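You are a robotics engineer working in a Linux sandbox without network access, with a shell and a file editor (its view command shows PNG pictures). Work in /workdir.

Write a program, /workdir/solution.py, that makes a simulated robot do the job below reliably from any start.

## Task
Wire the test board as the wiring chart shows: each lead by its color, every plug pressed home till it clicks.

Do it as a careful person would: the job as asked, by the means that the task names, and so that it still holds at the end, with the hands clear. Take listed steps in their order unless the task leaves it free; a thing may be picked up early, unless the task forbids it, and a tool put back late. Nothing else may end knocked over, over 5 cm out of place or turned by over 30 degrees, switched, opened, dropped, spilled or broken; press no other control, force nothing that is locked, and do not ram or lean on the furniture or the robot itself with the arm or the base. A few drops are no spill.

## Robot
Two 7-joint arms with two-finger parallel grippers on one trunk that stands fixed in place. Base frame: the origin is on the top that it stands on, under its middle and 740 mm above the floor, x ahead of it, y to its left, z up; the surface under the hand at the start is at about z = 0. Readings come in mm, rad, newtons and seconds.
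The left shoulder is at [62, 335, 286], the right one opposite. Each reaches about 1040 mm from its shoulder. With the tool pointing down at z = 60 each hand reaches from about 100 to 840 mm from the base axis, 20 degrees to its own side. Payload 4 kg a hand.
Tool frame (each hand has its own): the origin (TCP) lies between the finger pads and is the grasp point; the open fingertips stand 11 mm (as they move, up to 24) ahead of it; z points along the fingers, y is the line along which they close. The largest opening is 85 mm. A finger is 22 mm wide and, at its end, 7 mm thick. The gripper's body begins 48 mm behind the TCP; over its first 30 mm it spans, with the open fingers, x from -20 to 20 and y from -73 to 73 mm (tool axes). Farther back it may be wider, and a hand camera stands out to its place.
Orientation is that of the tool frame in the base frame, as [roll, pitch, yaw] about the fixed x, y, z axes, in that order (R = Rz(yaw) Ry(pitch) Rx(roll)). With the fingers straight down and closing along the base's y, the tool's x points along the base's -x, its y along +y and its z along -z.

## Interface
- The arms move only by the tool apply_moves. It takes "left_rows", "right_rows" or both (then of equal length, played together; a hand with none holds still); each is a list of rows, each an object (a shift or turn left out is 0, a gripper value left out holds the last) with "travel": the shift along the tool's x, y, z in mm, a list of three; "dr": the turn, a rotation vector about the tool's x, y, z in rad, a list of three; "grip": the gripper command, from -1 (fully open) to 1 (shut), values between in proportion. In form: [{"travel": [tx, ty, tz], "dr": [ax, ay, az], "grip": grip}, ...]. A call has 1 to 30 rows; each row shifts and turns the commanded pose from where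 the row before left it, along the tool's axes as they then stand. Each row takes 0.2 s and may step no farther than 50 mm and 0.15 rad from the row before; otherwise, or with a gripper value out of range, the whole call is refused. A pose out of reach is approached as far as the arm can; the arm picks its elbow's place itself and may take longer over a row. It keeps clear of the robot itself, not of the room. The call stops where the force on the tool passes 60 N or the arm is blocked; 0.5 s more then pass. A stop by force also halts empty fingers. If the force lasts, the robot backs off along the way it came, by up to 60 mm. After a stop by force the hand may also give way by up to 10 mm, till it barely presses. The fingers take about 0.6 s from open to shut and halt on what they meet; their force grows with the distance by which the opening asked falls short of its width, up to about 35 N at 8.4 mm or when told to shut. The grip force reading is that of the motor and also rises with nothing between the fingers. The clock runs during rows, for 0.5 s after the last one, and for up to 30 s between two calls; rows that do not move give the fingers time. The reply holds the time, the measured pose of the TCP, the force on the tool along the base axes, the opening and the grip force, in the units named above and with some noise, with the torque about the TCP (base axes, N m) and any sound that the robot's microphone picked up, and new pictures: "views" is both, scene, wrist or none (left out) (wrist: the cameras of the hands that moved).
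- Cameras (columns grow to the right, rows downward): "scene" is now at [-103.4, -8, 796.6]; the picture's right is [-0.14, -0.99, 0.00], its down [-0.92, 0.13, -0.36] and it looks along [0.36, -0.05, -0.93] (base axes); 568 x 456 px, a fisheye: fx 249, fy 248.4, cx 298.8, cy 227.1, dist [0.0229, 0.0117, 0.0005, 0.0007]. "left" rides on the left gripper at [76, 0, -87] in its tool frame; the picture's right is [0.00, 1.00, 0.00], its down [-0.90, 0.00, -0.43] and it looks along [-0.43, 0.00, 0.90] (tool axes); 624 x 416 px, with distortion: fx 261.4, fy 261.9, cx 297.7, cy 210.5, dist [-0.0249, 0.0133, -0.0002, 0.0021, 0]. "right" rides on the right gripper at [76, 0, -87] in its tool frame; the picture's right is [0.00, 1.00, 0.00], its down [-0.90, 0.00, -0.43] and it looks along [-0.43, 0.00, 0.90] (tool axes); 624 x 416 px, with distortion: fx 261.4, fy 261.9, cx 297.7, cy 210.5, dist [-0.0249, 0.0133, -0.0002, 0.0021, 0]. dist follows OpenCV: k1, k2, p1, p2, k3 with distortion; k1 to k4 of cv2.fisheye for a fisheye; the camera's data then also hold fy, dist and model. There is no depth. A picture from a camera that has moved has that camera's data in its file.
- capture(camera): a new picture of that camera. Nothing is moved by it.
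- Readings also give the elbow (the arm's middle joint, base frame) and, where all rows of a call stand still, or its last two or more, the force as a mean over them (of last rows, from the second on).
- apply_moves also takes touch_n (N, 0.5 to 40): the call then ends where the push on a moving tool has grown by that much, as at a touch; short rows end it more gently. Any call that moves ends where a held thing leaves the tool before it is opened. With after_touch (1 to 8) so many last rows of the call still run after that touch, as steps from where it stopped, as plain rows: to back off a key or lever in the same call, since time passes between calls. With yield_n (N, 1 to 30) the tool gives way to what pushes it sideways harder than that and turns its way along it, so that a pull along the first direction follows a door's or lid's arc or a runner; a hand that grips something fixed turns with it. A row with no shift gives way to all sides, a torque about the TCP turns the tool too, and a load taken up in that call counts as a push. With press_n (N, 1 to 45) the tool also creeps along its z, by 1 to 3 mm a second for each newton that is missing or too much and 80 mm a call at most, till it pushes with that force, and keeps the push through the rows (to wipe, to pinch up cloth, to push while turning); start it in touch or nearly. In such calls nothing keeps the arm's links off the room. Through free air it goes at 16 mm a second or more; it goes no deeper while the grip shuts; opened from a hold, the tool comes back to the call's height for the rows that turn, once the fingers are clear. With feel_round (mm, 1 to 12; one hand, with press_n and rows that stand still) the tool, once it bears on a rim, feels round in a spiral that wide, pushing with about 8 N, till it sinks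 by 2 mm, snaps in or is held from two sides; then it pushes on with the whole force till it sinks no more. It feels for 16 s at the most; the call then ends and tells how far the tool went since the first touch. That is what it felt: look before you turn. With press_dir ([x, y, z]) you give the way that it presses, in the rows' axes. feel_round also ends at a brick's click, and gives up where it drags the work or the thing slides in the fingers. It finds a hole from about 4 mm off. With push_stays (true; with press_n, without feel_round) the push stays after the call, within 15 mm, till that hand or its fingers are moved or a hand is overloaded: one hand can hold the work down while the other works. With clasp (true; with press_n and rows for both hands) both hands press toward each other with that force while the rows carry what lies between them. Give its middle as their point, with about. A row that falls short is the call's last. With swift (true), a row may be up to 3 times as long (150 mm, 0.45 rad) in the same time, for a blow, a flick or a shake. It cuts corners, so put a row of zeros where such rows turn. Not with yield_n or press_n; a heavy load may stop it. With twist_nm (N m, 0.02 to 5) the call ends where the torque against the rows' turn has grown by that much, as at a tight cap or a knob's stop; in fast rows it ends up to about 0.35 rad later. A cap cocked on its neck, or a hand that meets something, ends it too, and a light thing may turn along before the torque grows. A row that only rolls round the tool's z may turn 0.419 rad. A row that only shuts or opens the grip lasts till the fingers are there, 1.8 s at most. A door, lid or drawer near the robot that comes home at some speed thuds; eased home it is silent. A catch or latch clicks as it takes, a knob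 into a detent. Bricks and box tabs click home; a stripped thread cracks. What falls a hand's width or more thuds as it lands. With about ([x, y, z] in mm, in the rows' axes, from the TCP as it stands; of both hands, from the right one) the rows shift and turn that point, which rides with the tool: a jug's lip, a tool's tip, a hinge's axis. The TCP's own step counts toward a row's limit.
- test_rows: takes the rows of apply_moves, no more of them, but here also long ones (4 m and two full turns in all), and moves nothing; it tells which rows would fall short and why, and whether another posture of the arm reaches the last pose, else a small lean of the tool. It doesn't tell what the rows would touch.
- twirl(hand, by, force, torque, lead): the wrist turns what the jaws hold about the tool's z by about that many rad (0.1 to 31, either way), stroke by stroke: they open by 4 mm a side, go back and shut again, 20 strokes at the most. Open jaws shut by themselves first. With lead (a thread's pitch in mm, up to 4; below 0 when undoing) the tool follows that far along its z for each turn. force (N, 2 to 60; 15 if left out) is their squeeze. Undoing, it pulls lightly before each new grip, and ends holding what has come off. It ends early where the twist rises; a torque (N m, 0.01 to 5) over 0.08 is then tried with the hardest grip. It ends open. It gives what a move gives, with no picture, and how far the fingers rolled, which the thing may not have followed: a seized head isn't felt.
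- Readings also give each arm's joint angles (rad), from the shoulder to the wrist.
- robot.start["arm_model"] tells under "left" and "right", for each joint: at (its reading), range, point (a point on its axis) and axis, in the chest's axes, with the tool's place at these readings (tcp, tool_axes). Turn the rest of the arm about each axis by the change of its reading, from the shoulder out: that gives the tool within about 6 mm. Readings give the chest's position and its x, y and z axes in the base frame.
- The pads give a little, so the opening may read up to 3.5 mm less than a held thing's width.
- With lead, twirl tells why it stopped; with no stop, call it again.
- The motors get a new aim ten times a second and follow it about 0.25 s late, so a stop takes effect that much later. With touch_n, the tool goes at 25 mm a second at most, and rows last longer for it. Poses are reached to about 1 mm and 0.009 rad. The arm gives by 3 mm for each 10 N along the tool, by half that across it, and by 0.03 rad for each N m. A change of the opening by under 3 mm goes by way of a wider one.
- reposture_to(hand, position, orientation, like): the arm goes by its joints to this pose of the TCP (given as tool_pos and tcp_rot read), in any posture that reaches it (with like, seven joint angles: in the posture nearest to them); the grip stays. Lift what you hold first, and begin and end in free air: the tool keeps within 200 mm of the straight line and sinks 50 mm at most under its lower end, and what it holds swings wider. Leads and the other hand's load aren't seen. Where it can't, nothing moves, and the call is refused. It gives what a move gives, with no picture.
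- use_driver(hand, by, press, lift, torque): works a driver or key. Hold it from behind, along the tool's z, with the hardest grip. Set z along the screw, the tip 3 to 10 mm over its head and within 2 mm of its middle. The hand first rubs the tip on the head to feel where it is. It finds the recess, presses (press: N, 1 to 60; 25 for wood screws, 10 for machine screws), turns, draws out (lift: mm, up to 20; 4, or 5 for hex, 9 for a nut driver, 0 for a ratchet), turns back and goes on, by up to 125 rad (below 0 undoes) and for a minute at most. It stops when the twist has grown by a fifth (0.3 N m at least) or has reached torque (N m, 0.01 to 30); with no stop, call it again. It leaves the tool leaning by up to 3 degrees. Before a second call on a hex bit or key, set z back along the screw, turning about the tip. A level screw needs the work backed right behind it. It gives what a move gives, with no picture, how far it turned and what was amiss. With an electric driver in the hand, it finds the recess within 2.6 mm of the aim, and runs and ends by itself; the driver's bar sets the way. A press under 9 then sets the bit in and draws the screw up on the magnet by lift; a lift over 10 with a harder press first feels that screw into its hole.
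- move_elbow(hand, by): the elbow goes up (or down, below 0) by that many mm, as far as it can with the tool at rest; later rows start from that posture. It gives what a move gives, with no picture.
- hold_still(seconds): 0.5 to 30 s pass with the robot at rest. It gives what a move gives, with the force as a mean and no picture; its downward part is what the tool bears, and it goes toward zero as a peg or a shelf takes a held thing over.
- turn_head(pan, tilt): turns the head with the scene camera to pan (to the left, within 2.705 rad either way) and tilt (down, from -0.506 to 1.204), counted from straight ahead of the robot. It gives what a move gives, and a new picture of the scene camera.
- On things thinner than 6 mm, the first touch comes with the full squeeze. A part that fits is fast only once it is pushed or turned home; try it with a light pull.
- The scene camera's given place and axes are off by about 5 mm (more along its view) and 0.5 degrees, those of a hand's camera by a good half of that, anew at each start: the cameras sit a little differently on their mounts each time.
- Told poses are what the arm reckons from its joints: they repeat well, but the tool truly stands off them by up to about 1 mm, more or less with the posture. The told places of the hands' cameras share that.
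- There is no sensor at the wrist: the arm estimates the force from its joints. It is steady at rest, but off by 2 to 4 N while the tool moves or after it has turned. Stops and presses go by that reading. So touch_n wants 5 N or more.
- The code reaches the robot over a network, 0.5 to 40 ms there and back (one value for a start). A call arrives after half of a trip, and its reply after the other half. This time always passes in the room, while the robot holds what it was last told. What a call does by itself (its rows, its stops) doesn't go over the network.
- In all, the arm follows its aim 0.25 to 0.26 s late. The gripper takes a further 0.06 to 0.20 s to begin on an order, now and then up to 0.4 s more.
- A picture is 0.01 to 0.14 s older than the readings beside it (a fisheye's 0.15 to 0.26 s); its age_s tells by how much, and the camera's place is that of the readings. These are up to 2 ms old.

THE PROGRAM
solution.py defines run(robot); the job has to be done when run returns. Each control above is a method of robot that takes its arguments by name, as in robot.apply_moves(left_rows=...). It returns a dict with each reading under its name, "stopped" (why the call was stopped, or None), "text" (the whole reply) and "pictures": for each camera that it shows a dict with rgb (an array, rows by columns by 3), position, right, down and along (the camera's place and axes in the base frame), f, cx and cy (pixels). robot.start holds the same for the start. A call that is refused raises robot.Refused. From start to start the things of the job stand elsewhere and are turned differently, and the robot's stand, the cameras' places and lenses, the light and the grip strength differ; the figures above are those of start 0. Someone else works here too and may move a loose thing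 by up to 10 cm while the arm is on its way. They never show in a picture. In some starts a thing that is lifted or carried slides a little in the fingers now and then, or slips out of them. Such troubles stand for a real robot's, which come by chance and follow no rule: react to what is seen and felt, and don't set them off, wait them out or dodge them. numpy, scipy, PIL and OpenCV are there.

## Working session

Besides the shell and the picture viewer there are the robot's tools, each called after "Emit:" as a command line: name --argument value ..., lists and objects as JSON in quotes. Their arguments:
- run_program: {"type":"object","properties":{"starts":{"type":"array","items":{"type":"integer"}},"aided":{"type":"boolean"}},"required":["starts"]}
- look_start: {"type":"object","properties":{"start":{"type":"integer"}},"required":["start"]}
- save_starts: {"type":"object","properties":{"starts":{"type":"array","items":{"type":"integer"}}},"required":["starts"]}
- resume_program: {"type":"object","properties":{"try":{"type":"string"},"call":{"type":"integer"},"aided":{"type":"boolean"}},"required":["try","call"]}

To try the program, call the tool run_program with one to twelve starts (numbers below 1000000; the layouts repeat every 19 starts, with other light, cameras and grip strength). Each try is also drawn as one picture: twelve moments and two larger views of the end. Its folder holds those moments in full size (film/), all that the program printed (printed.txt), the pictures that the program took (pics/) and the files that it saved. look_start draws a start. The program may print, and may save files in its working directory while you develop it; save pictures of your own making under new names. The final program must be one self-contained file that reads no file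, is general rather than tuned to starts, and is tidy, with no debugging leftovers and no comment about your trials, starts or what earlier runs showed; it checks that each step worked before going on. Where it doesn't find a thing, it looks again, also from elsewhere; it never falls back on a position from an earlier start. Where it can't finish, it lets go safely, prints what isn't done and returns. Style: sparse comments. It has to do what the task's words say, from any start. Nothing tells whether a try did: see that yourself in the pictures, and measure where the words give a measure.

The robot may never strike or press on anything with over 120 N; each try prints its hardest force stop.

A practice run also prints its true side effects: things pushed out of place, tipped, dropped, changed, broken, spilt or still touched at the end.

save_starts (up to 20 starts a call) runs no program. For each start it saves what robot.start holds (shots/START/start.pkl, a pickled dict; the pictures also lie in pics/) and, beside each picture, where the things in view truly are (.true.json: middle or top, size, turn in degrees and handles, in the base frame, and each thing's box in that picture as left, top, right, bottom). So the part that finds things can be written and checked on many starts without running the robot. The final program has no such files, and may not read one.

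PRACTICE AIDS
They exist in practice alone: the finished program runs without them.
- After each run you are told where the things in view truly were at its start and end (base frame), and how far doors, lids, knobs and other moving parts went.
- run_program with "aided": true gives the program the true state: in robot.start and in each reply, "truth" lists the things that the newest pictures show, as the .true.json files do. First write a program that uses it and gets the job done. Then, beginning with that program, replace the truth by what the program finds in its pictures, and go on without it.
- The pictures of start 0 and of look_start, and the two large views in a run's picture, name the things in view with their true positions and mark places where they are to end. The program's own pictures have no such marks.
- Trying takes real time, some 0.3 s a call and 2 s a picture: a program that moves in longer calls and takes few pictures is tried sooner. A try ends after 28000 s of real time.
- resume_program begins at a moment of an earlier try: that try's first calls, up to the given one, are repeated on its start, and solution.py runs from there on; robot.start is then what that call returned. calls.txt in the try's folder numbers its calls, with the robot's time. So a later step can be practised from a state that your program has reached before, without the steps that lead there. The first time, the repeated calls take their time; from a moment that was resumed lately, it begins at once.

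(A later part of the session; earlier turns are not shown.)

View /workdir/v/a.png

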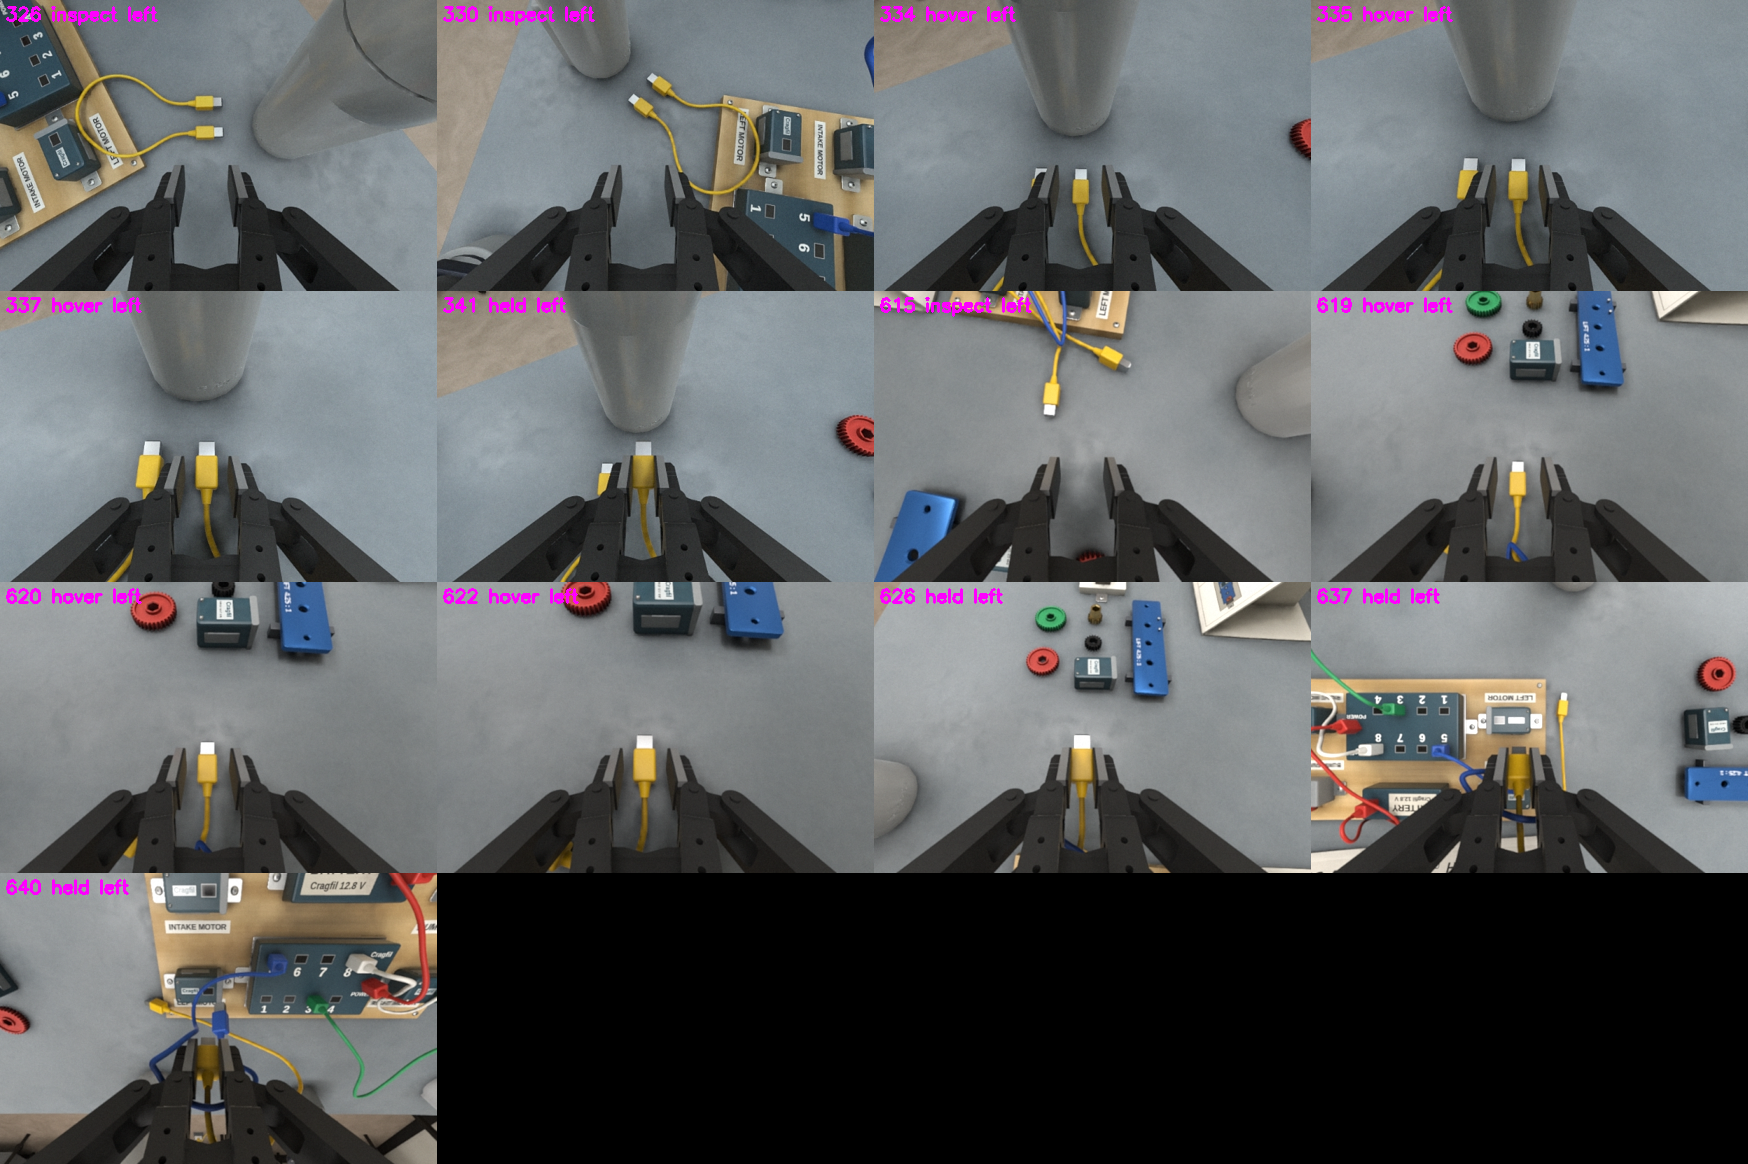

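```bash
cd /workdir && wc -l src/*.py && cat src/a_head.py src/c_cam.py src/d_board.py src/d_chart.py
```

```text
  116 src/a_head.py
  192 src/b_kin.py
  104 src/c_cam.py
  121 src/d_board.py
  103 src/d_chart.py
  246 src/d_plug.py
  285 src/e_arm.py
  186 src/f_plan.py
  528 src/g_job.py
 1881 total
"""Wires the test board as its chart shows. Lengths are in mm, angles in degrees unless said otherwise."""
from contextlib import suppress
from itertools import product

import cv2
import numpy as np
from PIL import Image, ImageDraw, ImageFont
from scipy import ndimage
from scipy.optimize import least_squares, linear_sum_assignment
from scipy.sparse.csgraph import dijkstra
from scipy.spatial import cKDTree
from scipy.spatial.transform import Rotation

X, Y, Z = np.eye(3)
DOWN = np.diag([-1.0, 1.0, -1.0])
SIDE = {"left": 1, "right": -1}

# The board's parts, from its middle: x away from the robot, y to the left, z above the table.
BOARD_SIZE = np.array([220.0, 410.0, 12.0])
SOCKETS = {
    "PORT 1": (-58, 60, 42), "PORT 2": (-58, 29, 42), "PORT 3": (-58, -2, 42), "PORT 4": (-58, -33, 42),
    "PORT 5": (-5, 60, 42), "PORT 6": (-5, 29, 42), "PORT 7": (-5, -2, 42), "PORT 8": (-5, -33, 42),
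    "POWER": (-36, -64, 42), "BATTERY": (72, -38, 44), "BUMP SWITCH": (60, -150, 38),
    "LEFT MOTOR": (-45, 137, 45), "RIGHT MOTOR": (-45, -163, 45), "INTAKE MOTOR": (60, 137, 45),
}
PORTS, DEVICES = list(SOCKETS)[:9], list(SOCKETS)[9:]
ROUND_SOCKETS = ("POWER", "BATTERY")
SOCKET_MOUTH = np.array([9.2, 13.2])
LABELS, LABEL_SIZE = [(x, y) for x in (-81, 24) for y in (-150, 150)], np.array([15.0, 78.0])
HOUSINGS = [  # middle, size, height of the top; the last one is the bump switch with its button
    ((-36, 0), (94, 158), 42), ((72, 0), (44, 110), 44), ((-45, 149), (36, 60), 45),
    ((-45, -151), (36, 60), 45), ((60, 149), (36, 60), 45), ((66, -150), (48, 50), 38),
]

# The chart, from the middle of its lower edge: y to the left, z up its face.
CHART_SIZE, CHART_LEAN, CHART_FOOT = np.array([420.0, 300.0]), 30, 195
CHART_ROWS = 226.0 - 49 * np.arange(5)
CHART_ICON = (38, -80)
COLOURS = ("red", "yellow", "green", "blue", "white")

# A plug's frame: the origin in the middle of its body, x toward its tip, y across its width.
BODY = np.array([12.0, 8.0, 7.0])
BLADE = np.array([6.0, 6.0, 4.0])
PIN = np.array([4.5, 2.5, 2.5])
ROUND_LEAD = "red"

ALONG_TOOL = np.array([[0, 0, 1.0], [0, -1, 0], [1, 0, 0]])
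LEAD_LENGTH = 420.0

GRASP_HOVER, SOCKET_HOVER, LOOP_HEIGHT = 55.0, 80.0, 285.0


def turn(axis, degrees):
    return Rotation.from_rotvec(np.multiply.outer(np.radians(degrees), axis)).as_matrix()


def rotvec(matrix):
    return Rotation.from_matrix(matrix).as_rotvec()


def spin(vector):
    return Rotation.from_rotvec(vector).as_matrix()


def norm(v):
    return np.linalg.norm(v, axis=-1)


def unit(v):
    return v / np.maximum(norm(v), 1e-9)[..., None]


def heading(v):
    return np.degrees(np.arctan2(v[1], v[0]))


def leaning(yaw, lean):
    """Tool axes with the wrist leaning toward the given heading and the camera on the other side."""
    return turn(Z, yaw) @ turn(Y, lean) @ DOWN


class Pose:
    def __init__(self, p, R=np.eye(3)):
        self.p, self.R = np.array(p, float), np.array(R, float)

    def __call__(self, points):
        return np.asarray(points, float) @ self.R.T + self.p

    def __matmul__(self, other):
        return Pose(self(other.p), self.R @ other.R)

    def local(self, points):
        return (np.asarray(points, float) - self.p) @ self.R

    def inverse(self):
        return Pose(-self.p @ self.R, self.R.T)

    def shifted(self, by):
        return Pose(self.p + by, self.R)

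    def nudged(self, step):
        return self @ Pose(step[:3], spin(step[3:6]))

    def toward(self, other, share):
        return Pose(self.p + share * (other.p - self.p), self.R @ spin(share * rotvec(self.R.T @ other.R)))

    def gap(self, other):
        return norm(other.p - self.p), np.degrees(norm(rotvec(self.R.T @ other.R)))


class Trouble(Exception):
    """A step that didn't work."""


class Slip(Exception):
    """The lead has left the fingers."""


# ---------------------------------------------------------------- pictures

class View:
    """A picture with its camera. The mount's error is a shift and a turn in the camera's axes."""

    def __init__(self, picture, mount=np.zeros(6)):
        axes = np.array([picture["right"], picture["down"], picture["along"]], float).T
        self.told = Pose(picture["position"], Rotation.from_matrix(axes).as_matrix())
        self.pose = self.told.nudged(mount)
        self.rgb = cv2.GaussianBlur(np.asarray(picture["rgb"], np.float32), (0, 0), 0.6)
        self.focal = np.array([picture["f"], picture.get("fy", picture["f"])], float)
        self.centre = np.array([picture["cx"], picture["cy"]], float)
        self.dist = np.array(picture.get("dist", np.zeros(5)), float)
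        self.fisheye = picture.get("model") == "fisheye"
        self.open = np.ones(self.rgb.shape[:2], np.float32)

    def project(self, points):
        local, d = self.pose.local(points), self.dist
        x, y = np.moveaxis(np.clip(local[..., :2] / np.maximum(local[..., 2:], 1.0), -8, 8), -1, 0)
        r2 = x * x + y * y + 1e-12
        if self.fisheye:
            t = np.arctan(np.sqrt(r2))
            k = t * np.polyval([*d[::-1], 1], t * t) / np.sqrt(r2)
            return np.stack([x * k, y * k], -1) * self.focal + self.centre
        k = np.polyval([d[4], d[1], d[0], 1], np.minimum(r2, 3.0))
        u = x * k + 2 * d[2] * x * y + d[3] * (r2 + 2 * x * x)
        v = y * k + 2 * d[3] * x * y + d[2] * (r2 + 2 * y * y)
        return np.stack([u, v], -1) * self.focal + self.centre

    def rays(self, pixels):
        pixels = np.asarray(pixels, float)
        K = np.array([[self.focal[0], 0, self.centre[0]], [0, self.focal[1], self.centre[1]], [0, 0, 1]])
        flat = (cv2.fisheye if self.fisheye else cv2).undistortPoints(pixels.reshape(-1, 1, 2), K, self.dist)[:, 0]
        return unit(np.c_[flat, np.ones(len(flat))] @ self.pose.R.T).reshape(*pixels.shape[:-1], 3)

    def at_height(self, pixels, z):
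        rays = self.rays(pixels)
        return self.pose.p + rays * (z - self.pose.p[2]) / np.minimum(rays[..., 2:], -1e-3)

    def scale(self, point):
        """Pixels for each mm at a point."""
        return self.focal[0] / max(self.pose.local(point)[2], 1.0)

    def colours(self, points):
        return sample(self.rgb, self.project(points))

    def sees(self, points):
        return sample(self.open, self.project(points)) > 0.99

    def hide(self, points, rim=2):
        """Marks the pixels that the hull of these points covers."""
        points = points[self.pose.local(points)[:, 2] > 5]
        if len(points) > 2:
            hull = cv2.convexHull(np.int32(np.round(self.project(points))))
            cv2.fillConvexPoly(self.open, hull, 0)
            cv2.polylines(self.open, [hull], True, 0, max(1, 2 * rim))

    def hide_rod(self, a, b, radius):
        ball = radius * unit(box_skin((-1, -1, -1), (1, 1, 1), 0.7))
        stops = np.linspace(a, b, 5)
        for start, end in zip(stops, stops[1:]):
            if self.pose.local((start + end) / 2)[2] > radius:
                self.hide(np.r_[start + ball, end + ball])


def sample(image, pixels):
    flat = np.float32(pixels).reshape(-1, 2)
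    padded = np.resize(flat, (len(flat) // 512 + 1, 512, 2))
    values = cv2.remap(image, padded, None, cv2.INTER_LINEAR).reshape(-1, *image.shape[2:])
    return values[:len(flat)].reshape((*np.shape(pixels)[:-1], *image.shape[2:]))


def ramp(values, zero, one):
    return np.clip((values - zero) / (one - zero), 0, 1).astype(np.float32)


def disc(radius):
    r = int(radius)
    return np.uint8(np.hypot(*np.mgrid[-r:r + 1, -r:r + 1]) <= radius)


def wood(rgb):
    r, g, b = np.moveaxis(np.log(rgb + 8), -1, 0)
    return ramp(r - b, 0.25, 0.42) * ramp(g - b, 0.14, 0.26) * ramp(r - g, 0.0, 0.06)


def find_board(view):
    """The board's rough pose, by matching its bare wood."""
    grid = Room.grid(BOARD_SIZE[2])
    plan = np.float32((wood(view.colours(grid)) - 0.4) * view.sees(grid))
    patch = np.stack([*np.mgrid[-66:67, -66:67] * Room.CELL, np.zeros((133, 133))], -1)
    best = (0.0, None)
    for yaw in np.arange(-60, 60, 1.0):
        local = (patch @ turn(Z, yaw))[..., :2]
        beyond = (abs(local) - BOARD_SIZE[:2] / 2).max(-1)
        shape = np.float32(2.0 * (beyond < 0) - (beyond < 20))
        for middle, size, _ in HOUSINGS:
            shape[(abs(local - middle) < np.array(size) / 2).all(-1)] = -1
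        _, score, _, (j, i) = cv2.minMaxLoc(cv2.filter2D(plan, -1, shape / abs(shape).sum()))
        if score > best[0]:
            best = score, Pose(grid[i, j] * (1, 1, 0), turn(Z, yaw))
    return best[1] if best[0] > 0.15 else None


def outline(middle, size, z, step, margin):
    """Points round a level rectangle, and the outward direction at each."""
    points, outward = [], []
    for normal in (X, Y, -X, -Y):
        along = np.cross(Z, normal)
        half, out = abs(along[:2]) @ size / 2 - margin, abs(normal[:2]) @ size / 2
        for s in np.linspace(-half, half, int(2 * half / step) + 2):
            points.append((*middle, z) + out * normal + s * along)
            outward.append(normal)
    return np.array(points), np.array(outward)


def find_steps(view, image, points, tangents, outward, span, signed=True, masked=True):
    """Where the image falls most steeply near each point of an edge: pixels, their outward normals, how clear each is."""
    pixels = view.project(points)
    normals = unit(view.project(points + tangents) - pixels)[:, ::-1] * (1, -1)
    normals *= np.sign(((view.project(points + outward) - pixels) * normals).sum(1))[:, None]
    offsets = np.arange(-span - 1.25, span + 1.3, 0.25)
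    lines = pixels[:, None] + offsets[:, None] * normals[:, None]
    profile = sample(image, lines)
    fall = profile[:, :-8] - profile[:, 8:]
    fall = fall if signed else abs(fall)
    k = np.clip(fall.argmax(1), 1, fall.shape[1] - 2)
    before, peak, after = (fall[np.arange(len(k)), k + d] for d in (-1, 0, 1))
    offset = offsets[k + 4] + 0.125 * np.clip((before - after) / np.minimum(before + after - 2 * peak, -1e-6), -2, 2)
    seen = (sample(view.open, lines).min(1) >= 0.99 * masked) & (peak >= np.maximum(before, after))
    return pixels + offset[:, None] * normals, normals, peak * seen


def board_steps(view, board, span):
    """Edges of the board as seen in one view: points in the board's frame, pixels and normals."""
    eye = board.local(view.pose.p)
    shade = np.log(view.rgb.mean(2) + 25)
    warmth = (view.rgb[..., 0] - view.rgb[..., 2]) / 60
    rim, outward = outline((0, 0), BOARD_SIZE[:2], BOARD_SIZE[2], 12, 8)
    rim[((eye - rim) * outward).sum(1) > 0, 2] = 0
    groups = [(warmth, rim, outward, True)]
    groups += [(-warmth, *outline(middle, LABEL_SIZE, BOARD_SIZE[2], 9, 3), True) for middle in LABELS]
    if span < 4:
        groups += [(shade, *outline(at[:2], SOCKET_MOUTH, at[2], 2.5, 2.5), False)
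                   for name, at in SOCKETS.items() if name not in ROUND_SOCKETS]
    found = []
    for image, points, outward, signed in groups:
        pixels, normals, clear = find_steps(view, image, board(points), np.cross(Z, outward) @ board.R.T,
                                            outward @ board.R.T, span, signed)
        sight = points[:, None] + unit(eye - points)[:, None] * np.arange(6, 70, 5)[:, None]
        keep = (clear > 0.1) & (housing_distance(sight).min(1) > 2)
        found.append((points[keep], pixels[keep], normals[keep]))
    return [np.concatenate(part) for part in zip(*found)]


def finger_steps(view, tool, gap, span):
    """Edges of the hand's own fingertips: points in the base frame, pixels and normals."""
    edges = [((-11, side * gap / 2, z), Z, -side * Y) for side in (1, -1) for z in (6, 12, 18)]
    edges += [((8.5, side * (gap / 2 + y), finger_reach(gap)), Y, Z) for side in (1, -1) for y in (1.5, 3.5, 5.5)]
    points, tangents, outward = np.moveaxis(np.array(edges), 1, 0) @ tool.R.T
    darkness = -np.log(view.rgb.mean(2) + 25)
    pixels, normals, clear = find_steps(view, darkness, tool.p + points, tangents, outward, span, masked=False)
    return [part[clear > 0.3] for part in (tool.p + points, pixels, 3 * normals)]


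def calibrate(views, tools, gap, board):
    """The board's pose and the error of a hand camera's mount, from several of its views, and the misfit in pixels."""
    def apply(state):
        for view in views:
            view.pose = view.told.nudged(state[:6])
        return board.nudged([*state[6:9], 0, 0, state[9]])

    def misses(state):
        frames = apply(state), Pose((0, 0, 0))
        return np.concatenate([((view.project(frame(points)) - pixels) * normals).sum(1) for view, found in zip(views, steps)
                               for frame, (points, pixels, normals) in zip(frames, found)] + [state / spread])

    spread = np.array([4, 4, 5, 0.01, 0.01, 0.01, 30, 30, 0.3, 0.1])
    state = np.zeros(10)
    for span in (14, 9, 5, 3, 2, 2):
        pose = apply(state)
        steps = [(board_steps(view, pose, span), finger_steps(view, tool, gap, max(span, 5))) for view, tool in zip(views, tools)]
        fit = least_squares(misses, state, loss="soft_l1", f_scale=span / 4, x_scale=spread)
        state = fit.x
    return apply(state), state[:6], np.median(abs(fit.fun))


def oddities(view, room):
    """Pixels that are much brighter than the table, and pixels that differ from it in any way."""
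    shades = np.log(cv2.blur(view.rgb, (3, 3)) + 20)
    rows, columns = np.indices(view.open.shape) / 300 - 0.9
    terms = np.stack([rows ** i * columns ** j for i in range(3) for j in range(3 - i)], -1).astype(np.float32)
    spots = Room.grid()[::3, ::3].reshape(-1, 3)
    spots = spots[(abs(room.board.local(spots)[:, :2] + (60, 0)) < (260, 560)).all(1)]
    pixels = view.project(spots[view.sees(spots) & (room.distance(spots) > 25)])
    seen, at = sample(shades, pixels), sample(terms, pixels)
    table = np.ptp(seen, axis=1) < 0.25
    if table.sum() < 100:
        return np.ones((2, *view.open.shape), np.float32)
    level = np.median(seen[table], 0)
    slope = np.zeros((terms.shape[2], 3))
    for _ in range(4):
        off = seen - level - at @ slope
        table = (np.ptp(off, axis=1) < 0.1) & (abs(off[:, 0]) < 0.3)
        slope = np.linalg.solve(at[table].T @ at[table] + 0.02 * len(at) * np.eye(len(slope)), at[table].T @ (seen - level)[table])
    off = shades - level - terms @ slope
    bright = (off[..., 0] > 0.25) & (np.ptp(off, axis=2) < 0.3)
    return np.float32([bright, bright | (np.ptp(off, axis=2) > 0.11) | (off[..., 0] < -0.35)])


def map_obstacles(views, room):
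    """Enters the tall sheets and the low things that most views agree on; cables are too thin to count."""
    def footprint(kind, z, gaps, width):
        grid = Room.grid(z)
        odd = [cv2.morphologyEx(sample(mask[kind], view.project(grid)), cv2.MORPH_CLOSE, disc(gaps))
               for view, mask in zip(views, masks)]
        seen = np.array([view.sees(grid) for view in views])
        taken = ((odd * seen).sum(0) > 0.72 * seen.sum(0)) & (room.distance(Room.grid()) > 14)
        taken = cv2.dilate(cv2.erode(np.uint8(taken), disc(width)), disc(1.4 * width))
        return np.minimum(cv2.distanceTransform(1 - taken, cv2.DIST_L2, 5), 1e3) * Room.CELL - Room.CELL / 2

    masks = [oddities(view, room) for view in views]
    room.tall, room.low = footprint(0, 0, 6, 11), footprint(1, 20, 1, 3.5)


# ---------------------------------------------------------------- the chart

def chart_face(chart):
    return chart @ Pose((0, 0, 0), turn(Y, CHART_LEAN))


def chart_border(step):
    points, outward = outline((CHART_SIZE[1] / 2, 0), CHART_SIZE[::-1], 0, step, 15)
    return points[:, ::-1], outward[:, ::-1]


def find_chart(view, board):
    """The chart's pose behind the board: a bright sheet with coloured bars down its middle."""
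    border, outward = chart_border(70)
    bars = np.array([(0, y, z) for y in np.linspace(*CHART_ICON, 3) for z in CHART_ROWS])
    points = np.r_[border - 9 * outward, border + 9 * outward, bars]
    light = np.log(view.rgb[..., 2] + 8)
    vivid = np.ptp(view.rgb, axis=2) / (view.rgb.max(2) + 8)
    places = board(np.stack([*np.mgrid[90:330:6, -320:321:8], np.zeros((40, 81))], -1)).reshape(-1, 3)
    best = (0.0, None)
    for yaw in np.arange(-28, 29, 4):
        R = board.R @ turn(Z, yaw)
        pixels = view.project(places[:, None] + chart_face(Pose((0, 0, 0), R))(points))
        inner, outer, centre = np.split(pixels, [len(border), 2 * len(border)], 1)
        scores = np.clip(sample(light, inner) - sample(light, outer), -0.3, 0.3).mean(1) * sample(vivid, centre).mean(1)
        if scores.max() > best[0]:
            best = scores.max(), Pose(places[scores.argmax()], R)
    return fit_chart(view, best[1], (4, 2)) if best[0] > 0.04 else None


def fit_chart(view, chart, spans):
    def misses(state):
        face = chart_face(chart.nudged([*state[:2], 0, 0, 0, state[2] / 200]))
        return np.r_[((view.project(face(border)) - pixels) * normals).sum(1)[clear > 0.06], state / 10]

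    border, outward = chart_border(10)
    blank = cv2.morphologyEx(np.log(view.rgb[..., 2] + 60), cv2.MORPH_CLOSE, disc(1 + 6 * view.scale(chart.p)))
    for span in spans:
        face = chart_face(chart)
        pixels, normals, clear = find_steps(view, blank, face(border), np.cross(X, outward) @ face.R.T, outward @ face.R.T, span)
        state = least_squares(misses, np.zeros(3), loss="soft_l1").x
        chart = chart.nudged([*state[:2], 0, 0, 0, state[2] / 200])
    return chart


def trimmed(ink):
    rows, columns = (np.flatnonzero(ink.max(axis) > 0.45 * ink.max()) for axis in (1, 0))
    return ink[rows[0]:rows[-1] + 1, columns[0]:columns[-1] + 1]


def likeness(ink, text):
    """How well a patch of ink matches a text."""
    page = Image.new("L", (700, 90))
    ImageDraw.Draw(page).text((8, 4), text, 255, ImageFont.load_default(60), stroke_width=2)
    printed, padded, best = trimmed(np.float32(page)), np.pad(ink, 8), 0.0
    for shrink in (0, 2, 4):
        shape = np.pad(cv2.resize(printed, np.maximum(np.array(ink.shape[::-1]) - shrink, 1), interpolation=cv2.INTER_AREA), 5)
        for blur in (1.0, 2.0, 3.0):
            match = cv2.matchTemplate(padded, cv2.GaussianBlur(shape, (0, 0), blur), cv2.TM_CCOEFF_NORMED)
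            best = max(best, match.max())
    return best


def chart_scores(view, chart):
    """For each row in view, how like each colour, each device and each port it looks."""
    def patch(left, right, top, bottom):
        z, y = np.mgrid[top:bottom:-0.4, left:right:-0.4]
        points = chart_face(chart)(np.stack([0 * y, y, z], -1))
        return view.colours(points) if view.sees(points).all() else None

    def ink(rgb):
        grey = rgb.mean(2)
        return trimmed(np.maximum(0.95 - grey / cv2.dilate(cv2.blur(grey, (5, 5)), np.ones((61, 61))), 1e-3))

    colours, devices, ports = (np.zeros((len(CHART_ROWS), len(names))) for names in (COLOURS, DEVICES, PORTS))
    for k, z in enumerate(CHART_ROWS):
        icon = patch(CHART_ICON[1] + 22, CHART_ICON[1] - 22, z + 14, z - 22)
        device, port = patch(202, 55, z + 24, z - 10), patch(-97, -202, z + 24, z - 10)
        if icon is not None:
            paper = np.percentile(icon, 75, axis=(0, 1))
            tint = np.median(icon[25:45, 45:65], axis=(0, 1)) * 200 / paper
            colours[k] = [hue_match(tint, colour) if colour != "white" else 1 - np.ptp(tint) / 80 for colour in COLOURS]
        if device is not None:
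            devices[k] = [likeness(ink(device), name) for name in DEVICES]
        if port is not None:
            word = ink(port)
            last = trimmed(word[:, -int(0.9 * len(word)):])
            numbered = max(likeness(word, name) for name in ("PORT 1", "PORT 8"))
            ports[k] = [likeness(last, name[-1]) + (likeness(word, name) if name == "POWER" else numbered) for name in PORTS]
    return colours, devices, ports


def read_chart(scores):
    """The two sockets of each colour, and by how much the least sure word beats its next best reading."""
    words, margins = [], []
    for table, names in zip(zip(*scores), (COLOURS, DEVICES, PORTS)):
        table = np.sum(table, 0)
        rows, picks = linear_sum_assignment(-table)
        words.append([names[k] for k in picks])
        margins += [table[row, k] - np.delete(table[row], k).max() for row, k in zip(rows, picks)]
    return {colour: (device, port) for colour, device, port in zip(*words)}, min(margins)
```

```bash
cd /workdir && cat src/d_plug.py
```

```text
# ---------------------------------------------------------------- plugs

def hue_match(rgb, colour):
    r, g, b = np.moveaxis(np.log(rgb + 20), -1, 0)
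    if colour == "red":
        return (r - g - abs(g - b)) / 0.55
    if colour == "yellow":
        return (g - b - 1.5 * abs(r - g)) / 0.5
    if colour == "green":
        return np.minimum(0.7 * (g - r), g - b) / 0.28
    return (b - g - 0.6 * abs(g - r)) / 0.27


def matte(view, colour, scale):
    """About 1 where a lead of that colour shows and 0 elsewhere; scale is in pixels for each mm."""
    if colour != "white":
        return np.float32(np.clip(hue_match(view.rgb, colour) - 0.15, 0, 1.1) / 0.85)
    blue = view.rgb[..., 2]
    usual = np.median(blue[view.open > 0])
    speckle = 255 * (np.indices(blue.shape).sum(0) % 2)
    ground = cv2.medianBlur(np.uint8(np.where((view.open > 0) & (blue > 0.55 * usual), blue, speckle)), 2 * int(45 * min(scale, 2)) + 1)
    ground = np.clip(ground, 0.7 * usual, 1.6 * usual) + 20
    light = (np.log((blue + 20) / ground) - 0.04) / np.clip(np.log(260 / ground), 0.15, 0.38)
    vivid = np.ptp(view.rgb, axis=2) / (view.rgb.max(2) + 20)
    return np.float32(np.clip(light, 0, 1.3)) * ramp(vivid, 0.33, 0.22)


def plug_edges():
    """Points on the body's edges with each edge's direction and the normals of its two faces."""
    rows = []
    for along, one, two in ((X, Y, Z), (Y, X, Z), (Z, X, Y)):
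        for a in (one, -one):
            for b in (two, -two):
                shares = (-0.75, -0.25, 0.25, 0.75) if along[0] else (-0.65, 0.65)
                rows += [((a + b + share * along) * BODY, along, a, b) for share in shares]
    return np.moveaxis(np.array(rows), 1, 0)


def plug_contour(eye, places, turns, colour, edges=plug_edges()):
    """The outline of plugs in their own frame: points, tangents, outward directions and weights.
    Of a white plug only the upper face stands out from the table."""
    points, tangents, a, b = edges
    eyes = np.einsum("ni,nij->nj", eye - places, turns)
    sight = unit(eyes[:, None] - points)
    across = np.cross(tangents, sight)
    if colour == "white":
        top = np.eye(3)[abs(turns[:, 2]).argmax(1)] * turns[:, 2]
        shows_a, shows_b, weights = top @ a.T > 0, top @ b.T > 0, 1 - a[:, 0]
    else:
        shows_a, shows_b, weights = (sight * a).sum(-1) > 0, (sight * b).sum(-1) > 0, 1
    weights = weights * norm(across) * (shows_a != shows_b)
    outward = unit(across) * np.sign((across * np.where(shows_a[..., None], b, a)).sum(-1))[..., None]
    rounding = 1.3 * (abs(outward).sum(-1, keepdims=True) - 1)
    depth, radius = np.repeat([[-17.0, -19.5, -22.0, -27.0], [3.4, 3.0, 2.6, 2.0]], 2, 1)
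    side = np.cross(X, unit(eyes))[:, None] * np.tile([1, -1], 4)[:, None]
    sleeve = depth[:, None] * X + radius[:, None] * unit(side)
    return (np.concatenate([points - rounding * outward, sleeve], 1), np.r_[tangents, [X] * 8],
            np.concatenate([outward, unit(side)], 1), np.concatenate([weights, 0.8 * norm(side) ** 2], 1))


def plug_scores(view, image, colour, places, turns, margin):
    """How well plugs at these poses match a matte, and how much of each is in view."""
    points, _, outward, weights = plug_contour(view.pose.p, places, turns, colour)
    inner, outer = (view.project(places[:, None] + (points + d * outward) @ turns.transpose(0, 2, 1)) for d in (-margin, margin))
    seen = weights * (np.minimum(sample(view.open, inner), sample(view.open, outer)) > 0.99)
    contrast = np.minimum(sample(image, inner) - sample(image, outer), 0.8) / 0.8
    solid = np.minimum(sample(image, view.project(places)) / 0.5, 1)
    return solid * (seen * contrast).sum(1) / weights.sum(1), seen.sum(1) / weights.sum(1)


def fit_plug(views, mattes, colour, pose, prior, spans=(4, 3, 2, 1.5)):
    def misses(step):
        moved = pose.nudged(step)
        return np.concatenate([((view.project(moved(points)) - pixels) * normals).sum(1) * weights
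                               for view, (points, pixels, normals, weights) in zip(views, steps)] + [prior(moved)])

    for span in spans:
        steps = []
        for view, image in zip(views, mattes):
            (points,), tangents, (outward,), (weights,) = plug_contour(view.pose.p, pose.p[None], pose.R[None], colour)
            pixels, normals, clear = find_steps(view, image, pose(points), tangents @ pose.R.T, outward @ pose.R.T,
                                                np.clip(span * view.scale(pose.p), 1, 12))
            steps.append((points, pixels, normals, np.sqrt(weights) * ramp(clear, 0.06, 0.3)))
        pose = pose.nudged(least_squares(misses, np.zeros(6), loss="soft_l1", f_scale=0.7,
                                         x_scale=(1, 1, 1, 0.1, 0.1, 0.1), max_nfev=12).x)
    return pose


def rest_height(pose):
    up = abs(pose.R[2])
    return max(up @ BODY, up @ (23, 2.5, 3))


def lying(pose):
    """How unlike a plug that lies on one of its faces a pose is."""
    up, lowest = pose.R[2], pose.p[2] - rest_height(pose)
    return np.array([2 * min(lowest, 0), lowest / 12 + 2 * np.tanh(lowest / 3), 5 * up[0], 5 * up[1] * up[2]])


def trace_lead(views, mattes, plug, steps):
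    """Follows the cable from a plug in steps of 6 mm: its points, and how clearly each shows."""
    ring = np.radians(np.arange(0, 360, 45))
    bends = np.r_[[[0, 0]], 0.13 * np.c_[np.cos(ring), np.sin(ring)], 0.3 * np.c_[np.cos(ring), np.sin(ring)]]
    paths, shows, totals = plug([[(-17, 0, 0), (-23, 0, 0)]]), np.zeros((1, 0)), np.zeros(1)
    for _ in range(steps):
        along = unit(paths[:, -1] - paths[:, -2])
        across = unit(np.cross(along, (0.01, 0.02, 1)))
        ways = unit(along[:, None] + bends @ np.stack([across, np.cross(along, across)], 1))
        points = paths[:, -1:] + 6 * ways
        ridges = []
        for view, image in zip(views, mattes):
            aside = 5 * unit(np.cross(ways, points - view.pose.p))
            middle, one, other = (sample(image, view.project(points + d)) for d in (0, aside, -aside))
            ridges.append(np.where(view.sees(points), ramp(middle - (one + other) / 2, 0, 0.6), 0.3))
        show = (np.min(ridges, 0) + np.mean(ridges, 0)) / 2
        total = (totals[:, None] + show - 2.5 * norm(bends) ** 2 + np.minimum(points[..., 2], 0)).ravel()
        order = np.argsort(-total)
        distinct = np.unique(np.round(points.reshape(-1, 3)[order] / 1.5), axis=0, return_index=True)[1]
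        parent, bend = np.divmod(order[np.sort(distinct)[:40]], len(bends))
        paths = np.concatenate([paths[parent], points[parent, bend][:, None]], 1)
        shows, totals = np.c_[shows[parent], show[parent, bend]], total[parent * len(bends) + bend]
    return paths[0, 2:], shows[0]


def find_plugs(views, colour, allowed):
    """Poses of the plugs of one colour that the last view shows where allowed(points) holds, the clearest first."""
    def scores(places, turns, margin):
        score, seen = np.array([plug_scores(v, m, colour, places, turns, margin) for v, m in zip(views, mattes)]).sum(0)
        return score / np.maximum(seen, 0.6 + 0.2 * len(views))

    mattes = [matte(view, colour, view.focal[0] / view.pose.p[2]) for view in views]
    view, heights = views[-1], (7, 12, 19, 27, 35, 43, 51, 60)
    pixels = np.moveaxis(np.indices(view.open.shape)[::-1], 0, -1)
    thick = ndimage.distance_transform_edt(mattes[-1] * view.open > 0.35)
    pixels, thick = pixels[thick > 2], thick[thick > 2]
    if not len(pixels):
        return []
    ground = view.at_height(pixels, BODY[2])
    thick = thick * view.pose.local(ground)[:, 2] / view.focal[0]
    order = [k for k in np.argsort(-thick) if 4.5 < thick[k] < 18]
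    seeds = pixels[order][np.unique(np.round(ground[order, :2] / 4), axis=0, return_index=True)[1]]
    places = np.concatenate([view.at_height(seeds, z) for z in heights]) if len(seeds) else np.zeros((0, 3))
    places = places[allowed(places)]
    for other, image in zip(views, mattes):
        places = places[~other.sees(places) | (sample(cv2.blur(image, (3, 3)), other.project(places)) > 0.35)]
    if not len(places):
        return []
    turns = turn(Z, np.arange(0, 360, 15.0))
    table = np.array([scores(places, np.broadcast_to(R, (len(places), 3, 3)), 3.0) for R in turns]) - places[:, 2] / 600
    found, left = [], table.max(0)
    for _ in range(8):
        k = left.argmax()
        if left[k] < 0.25:
            break
        for R in turn(Z, [0, 180]) @ turns[table[:, k].argmax()]:
            pose = fit_plug(views, mattes, colour, Pose(places[k], R), lying)
            cable = trace_lead(views, mattes, pose, 6)[1].mean()
            found.append((scores(pose.p[None], pose.R[None], 1.8)[0] * (0.5 + 0.5 * ramp(cable, 0.1, 0.6)), pose))
        left[norm(np.cross(places - places[k], unit(places[k] - view.pose.p))) < 9] = 0
    plugs = []
    for score, pose in sorted(found, key=lambda f: -f[0]):
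        sight = unit(pose.p - view.pose.p)
        if score > 0.25 and allowed(pose.p[None])[0] and all(norm(np.cross(pose.p - other.p, sight)) > 13 for _, other in plugs):
            plugs.append((score, pose))
    return plugs


def standing_plug(views, mattes, colour, board, name):
    """How clearly a plug of this colour stands in a socket, and how far it stands above its home."""
    yaws = (0, 30, 60, 90, 120, 150) if name in ROUND_SOCKETS else (0,)
    x, y, proud, yaw = np.array(list(product((-1.5, 0, 1.5), (-1.5, 0, 1.5), range(-2, 11), yaws))).T
    places, turns = board(SOCKETS[name] + np.c_[x, y, BODY[0] + proud]), board.R @ turn(Z, yaw) @ turn(Y, 90)
    score, seen = np.sum([plug_scores(v, m, colour, places, turns, 1.8) for v, m in zip(views, mattes)], 0)
    score = score / np.maximum(seen, 1)
    return score.max(), proud[score > score.max() - 0.03].mean()


class End:
    """A lead's loose end as some views show it: the plug, its cable and the other leads round it."""
    OWN = 16

    def __init__(self, views, colour, plug):
        self.views, self.colour, self.plug = views, colour, plug
        self.mattes = {c: [matte(view, c, view.scale(plug.p)) for view in views] for c in COLOURS}
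        cable, shows = trace_lead(views, self.mattes[colour], plug, 30)
        self.cable = cable[np.cumsum(shows < 0.4) < 6]
        self.own = [np.zeros_like(view.open) for view in views]
        for view, own in zip(views, self.own):
            for low, high in (((-13.5, -9.3, -8.3), (13.5, 9.3, 8.3)), ((-30, -4, -4), (0, 4, 4)), ((0, -8, -6), (26, 8, 6))):
                cv2.fillConvexPoly(own, cv2.convexHull(np.int32(view.project(plug(box_skin(low, high, 99))).round())), 1)
            line = np.int32(view.project(np.r_[plug([(-23, 0, 0)]), self.cable[:self.OWN]]).round())
            cv2.polylines(own, [line], False, 1, int(min(8 * view.scale(plug.p), 30)) + 1)
            own[:] = cv2.dilate(own, disc(1))

    def cover(self, points):
        """How surely points lie in a lead, other than in this end."""
        votes, seen = [], []
        for k, (view, own) in enumerate(zip(self.views, self.own)):
            pixels, sees = view.project(points), view.sees(points)
            behind = sample(own, pixels) > 0.5
            shows = np.array([sample(self.mattes[c][k], pixels) > 0.5 for c in COLOURS])
            votes.append(np.where(sees, np.where(behind, 0.4, shows), 1))
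            seen.append(sees & ~behind)
        return np.min(votes, 0).max(0) * np.any(seen, 0)

    def crowding(self, tool, gaps):
        """A cost for leads that lie where the fingers are at these openings; a cable flat on the ground counts less."""
        fingers = tool(np.concatenate([finger_points(gap) for gap in gaps]))
        fingers = np.r_[fingers, fingers + 3 * Z]
        return 2.2 * np.log1p(self.cover(fingers) @ np.where(fingers[:, 2] > self.plug.p[2], 1, 0.4) / 20)

    def overlying(self):
        """The colours of the leads that lie across this one."""
        path = np.r_[self.plug([(-12, 0, 0), (-18, 0, 0), (-23, 0, 0)]), self.cable]
        points, counts = np.linspace(path[:-1], path[1:], 4, endpoint=False), dict.fromkeys(COLOURS, 0)
        for k, view in enumerate(self.views):
            aside = unit(np.cross(np.diff(path, axis=0), path[1:] - view.pose.p))
            own = np.max([sample(self.mattes[self.colour][k], view.project(points + d * aside)) for d in range(-2, 3)], 0)
            gaps = points[(own < 0.4) & view.sees(points)]
            for colour in COLOURS if len(gaps) else ():
                counts[colour] += min((sample(self.mattes[colour][k], view.project(gaps)) > 0.6).sum(), 2)
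        return {colour for colour, count in counts.items() if count > 2}

    def follow(self, view):
        """Finds the plug again in a closer view; True if it shows there."""
        def score(pose):
            (match,), (seen,) = plug_scores(view, image, self.colour, pose.p[None], pose.R[None], 1.8)
            return match / max(seen, 0.7)

        def level(pose):
            return np.r_[lying(pose), pose.p[2] - old.p[2]]

        old, image = self.plug, matte(view, self.colour, view.scale(self.plug.p))
        best = fit_plug(self.views + [view], self.mattes[self.colour] + [image], self.colour, old, lying)
        if score(best) < 0.9:
            x, y, yaw = np.mgrid[-21:22:3, -21:22:3, -40:41:10].reshape(3, -1)
            places, turns = old.p + np.outer(x, X) + np.outer(y, Y), turn(Z, yaw) @ old.R
            k = (plug_scores(view, image, self.colour, places, turns, 3.0)[0] - np.hypot(x, y) / 150).argmax()
            moved = fit_plug([view], [image], self.colour, Pose(places[k], turns[k]), level)
            best = moved if score(moved) > score(best) + 0.08 else best
        debug("follow", None, best.p - old.p, score(best))
        if score(best) > 0.45:
            self.plug = best
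        return self.plug is best
```

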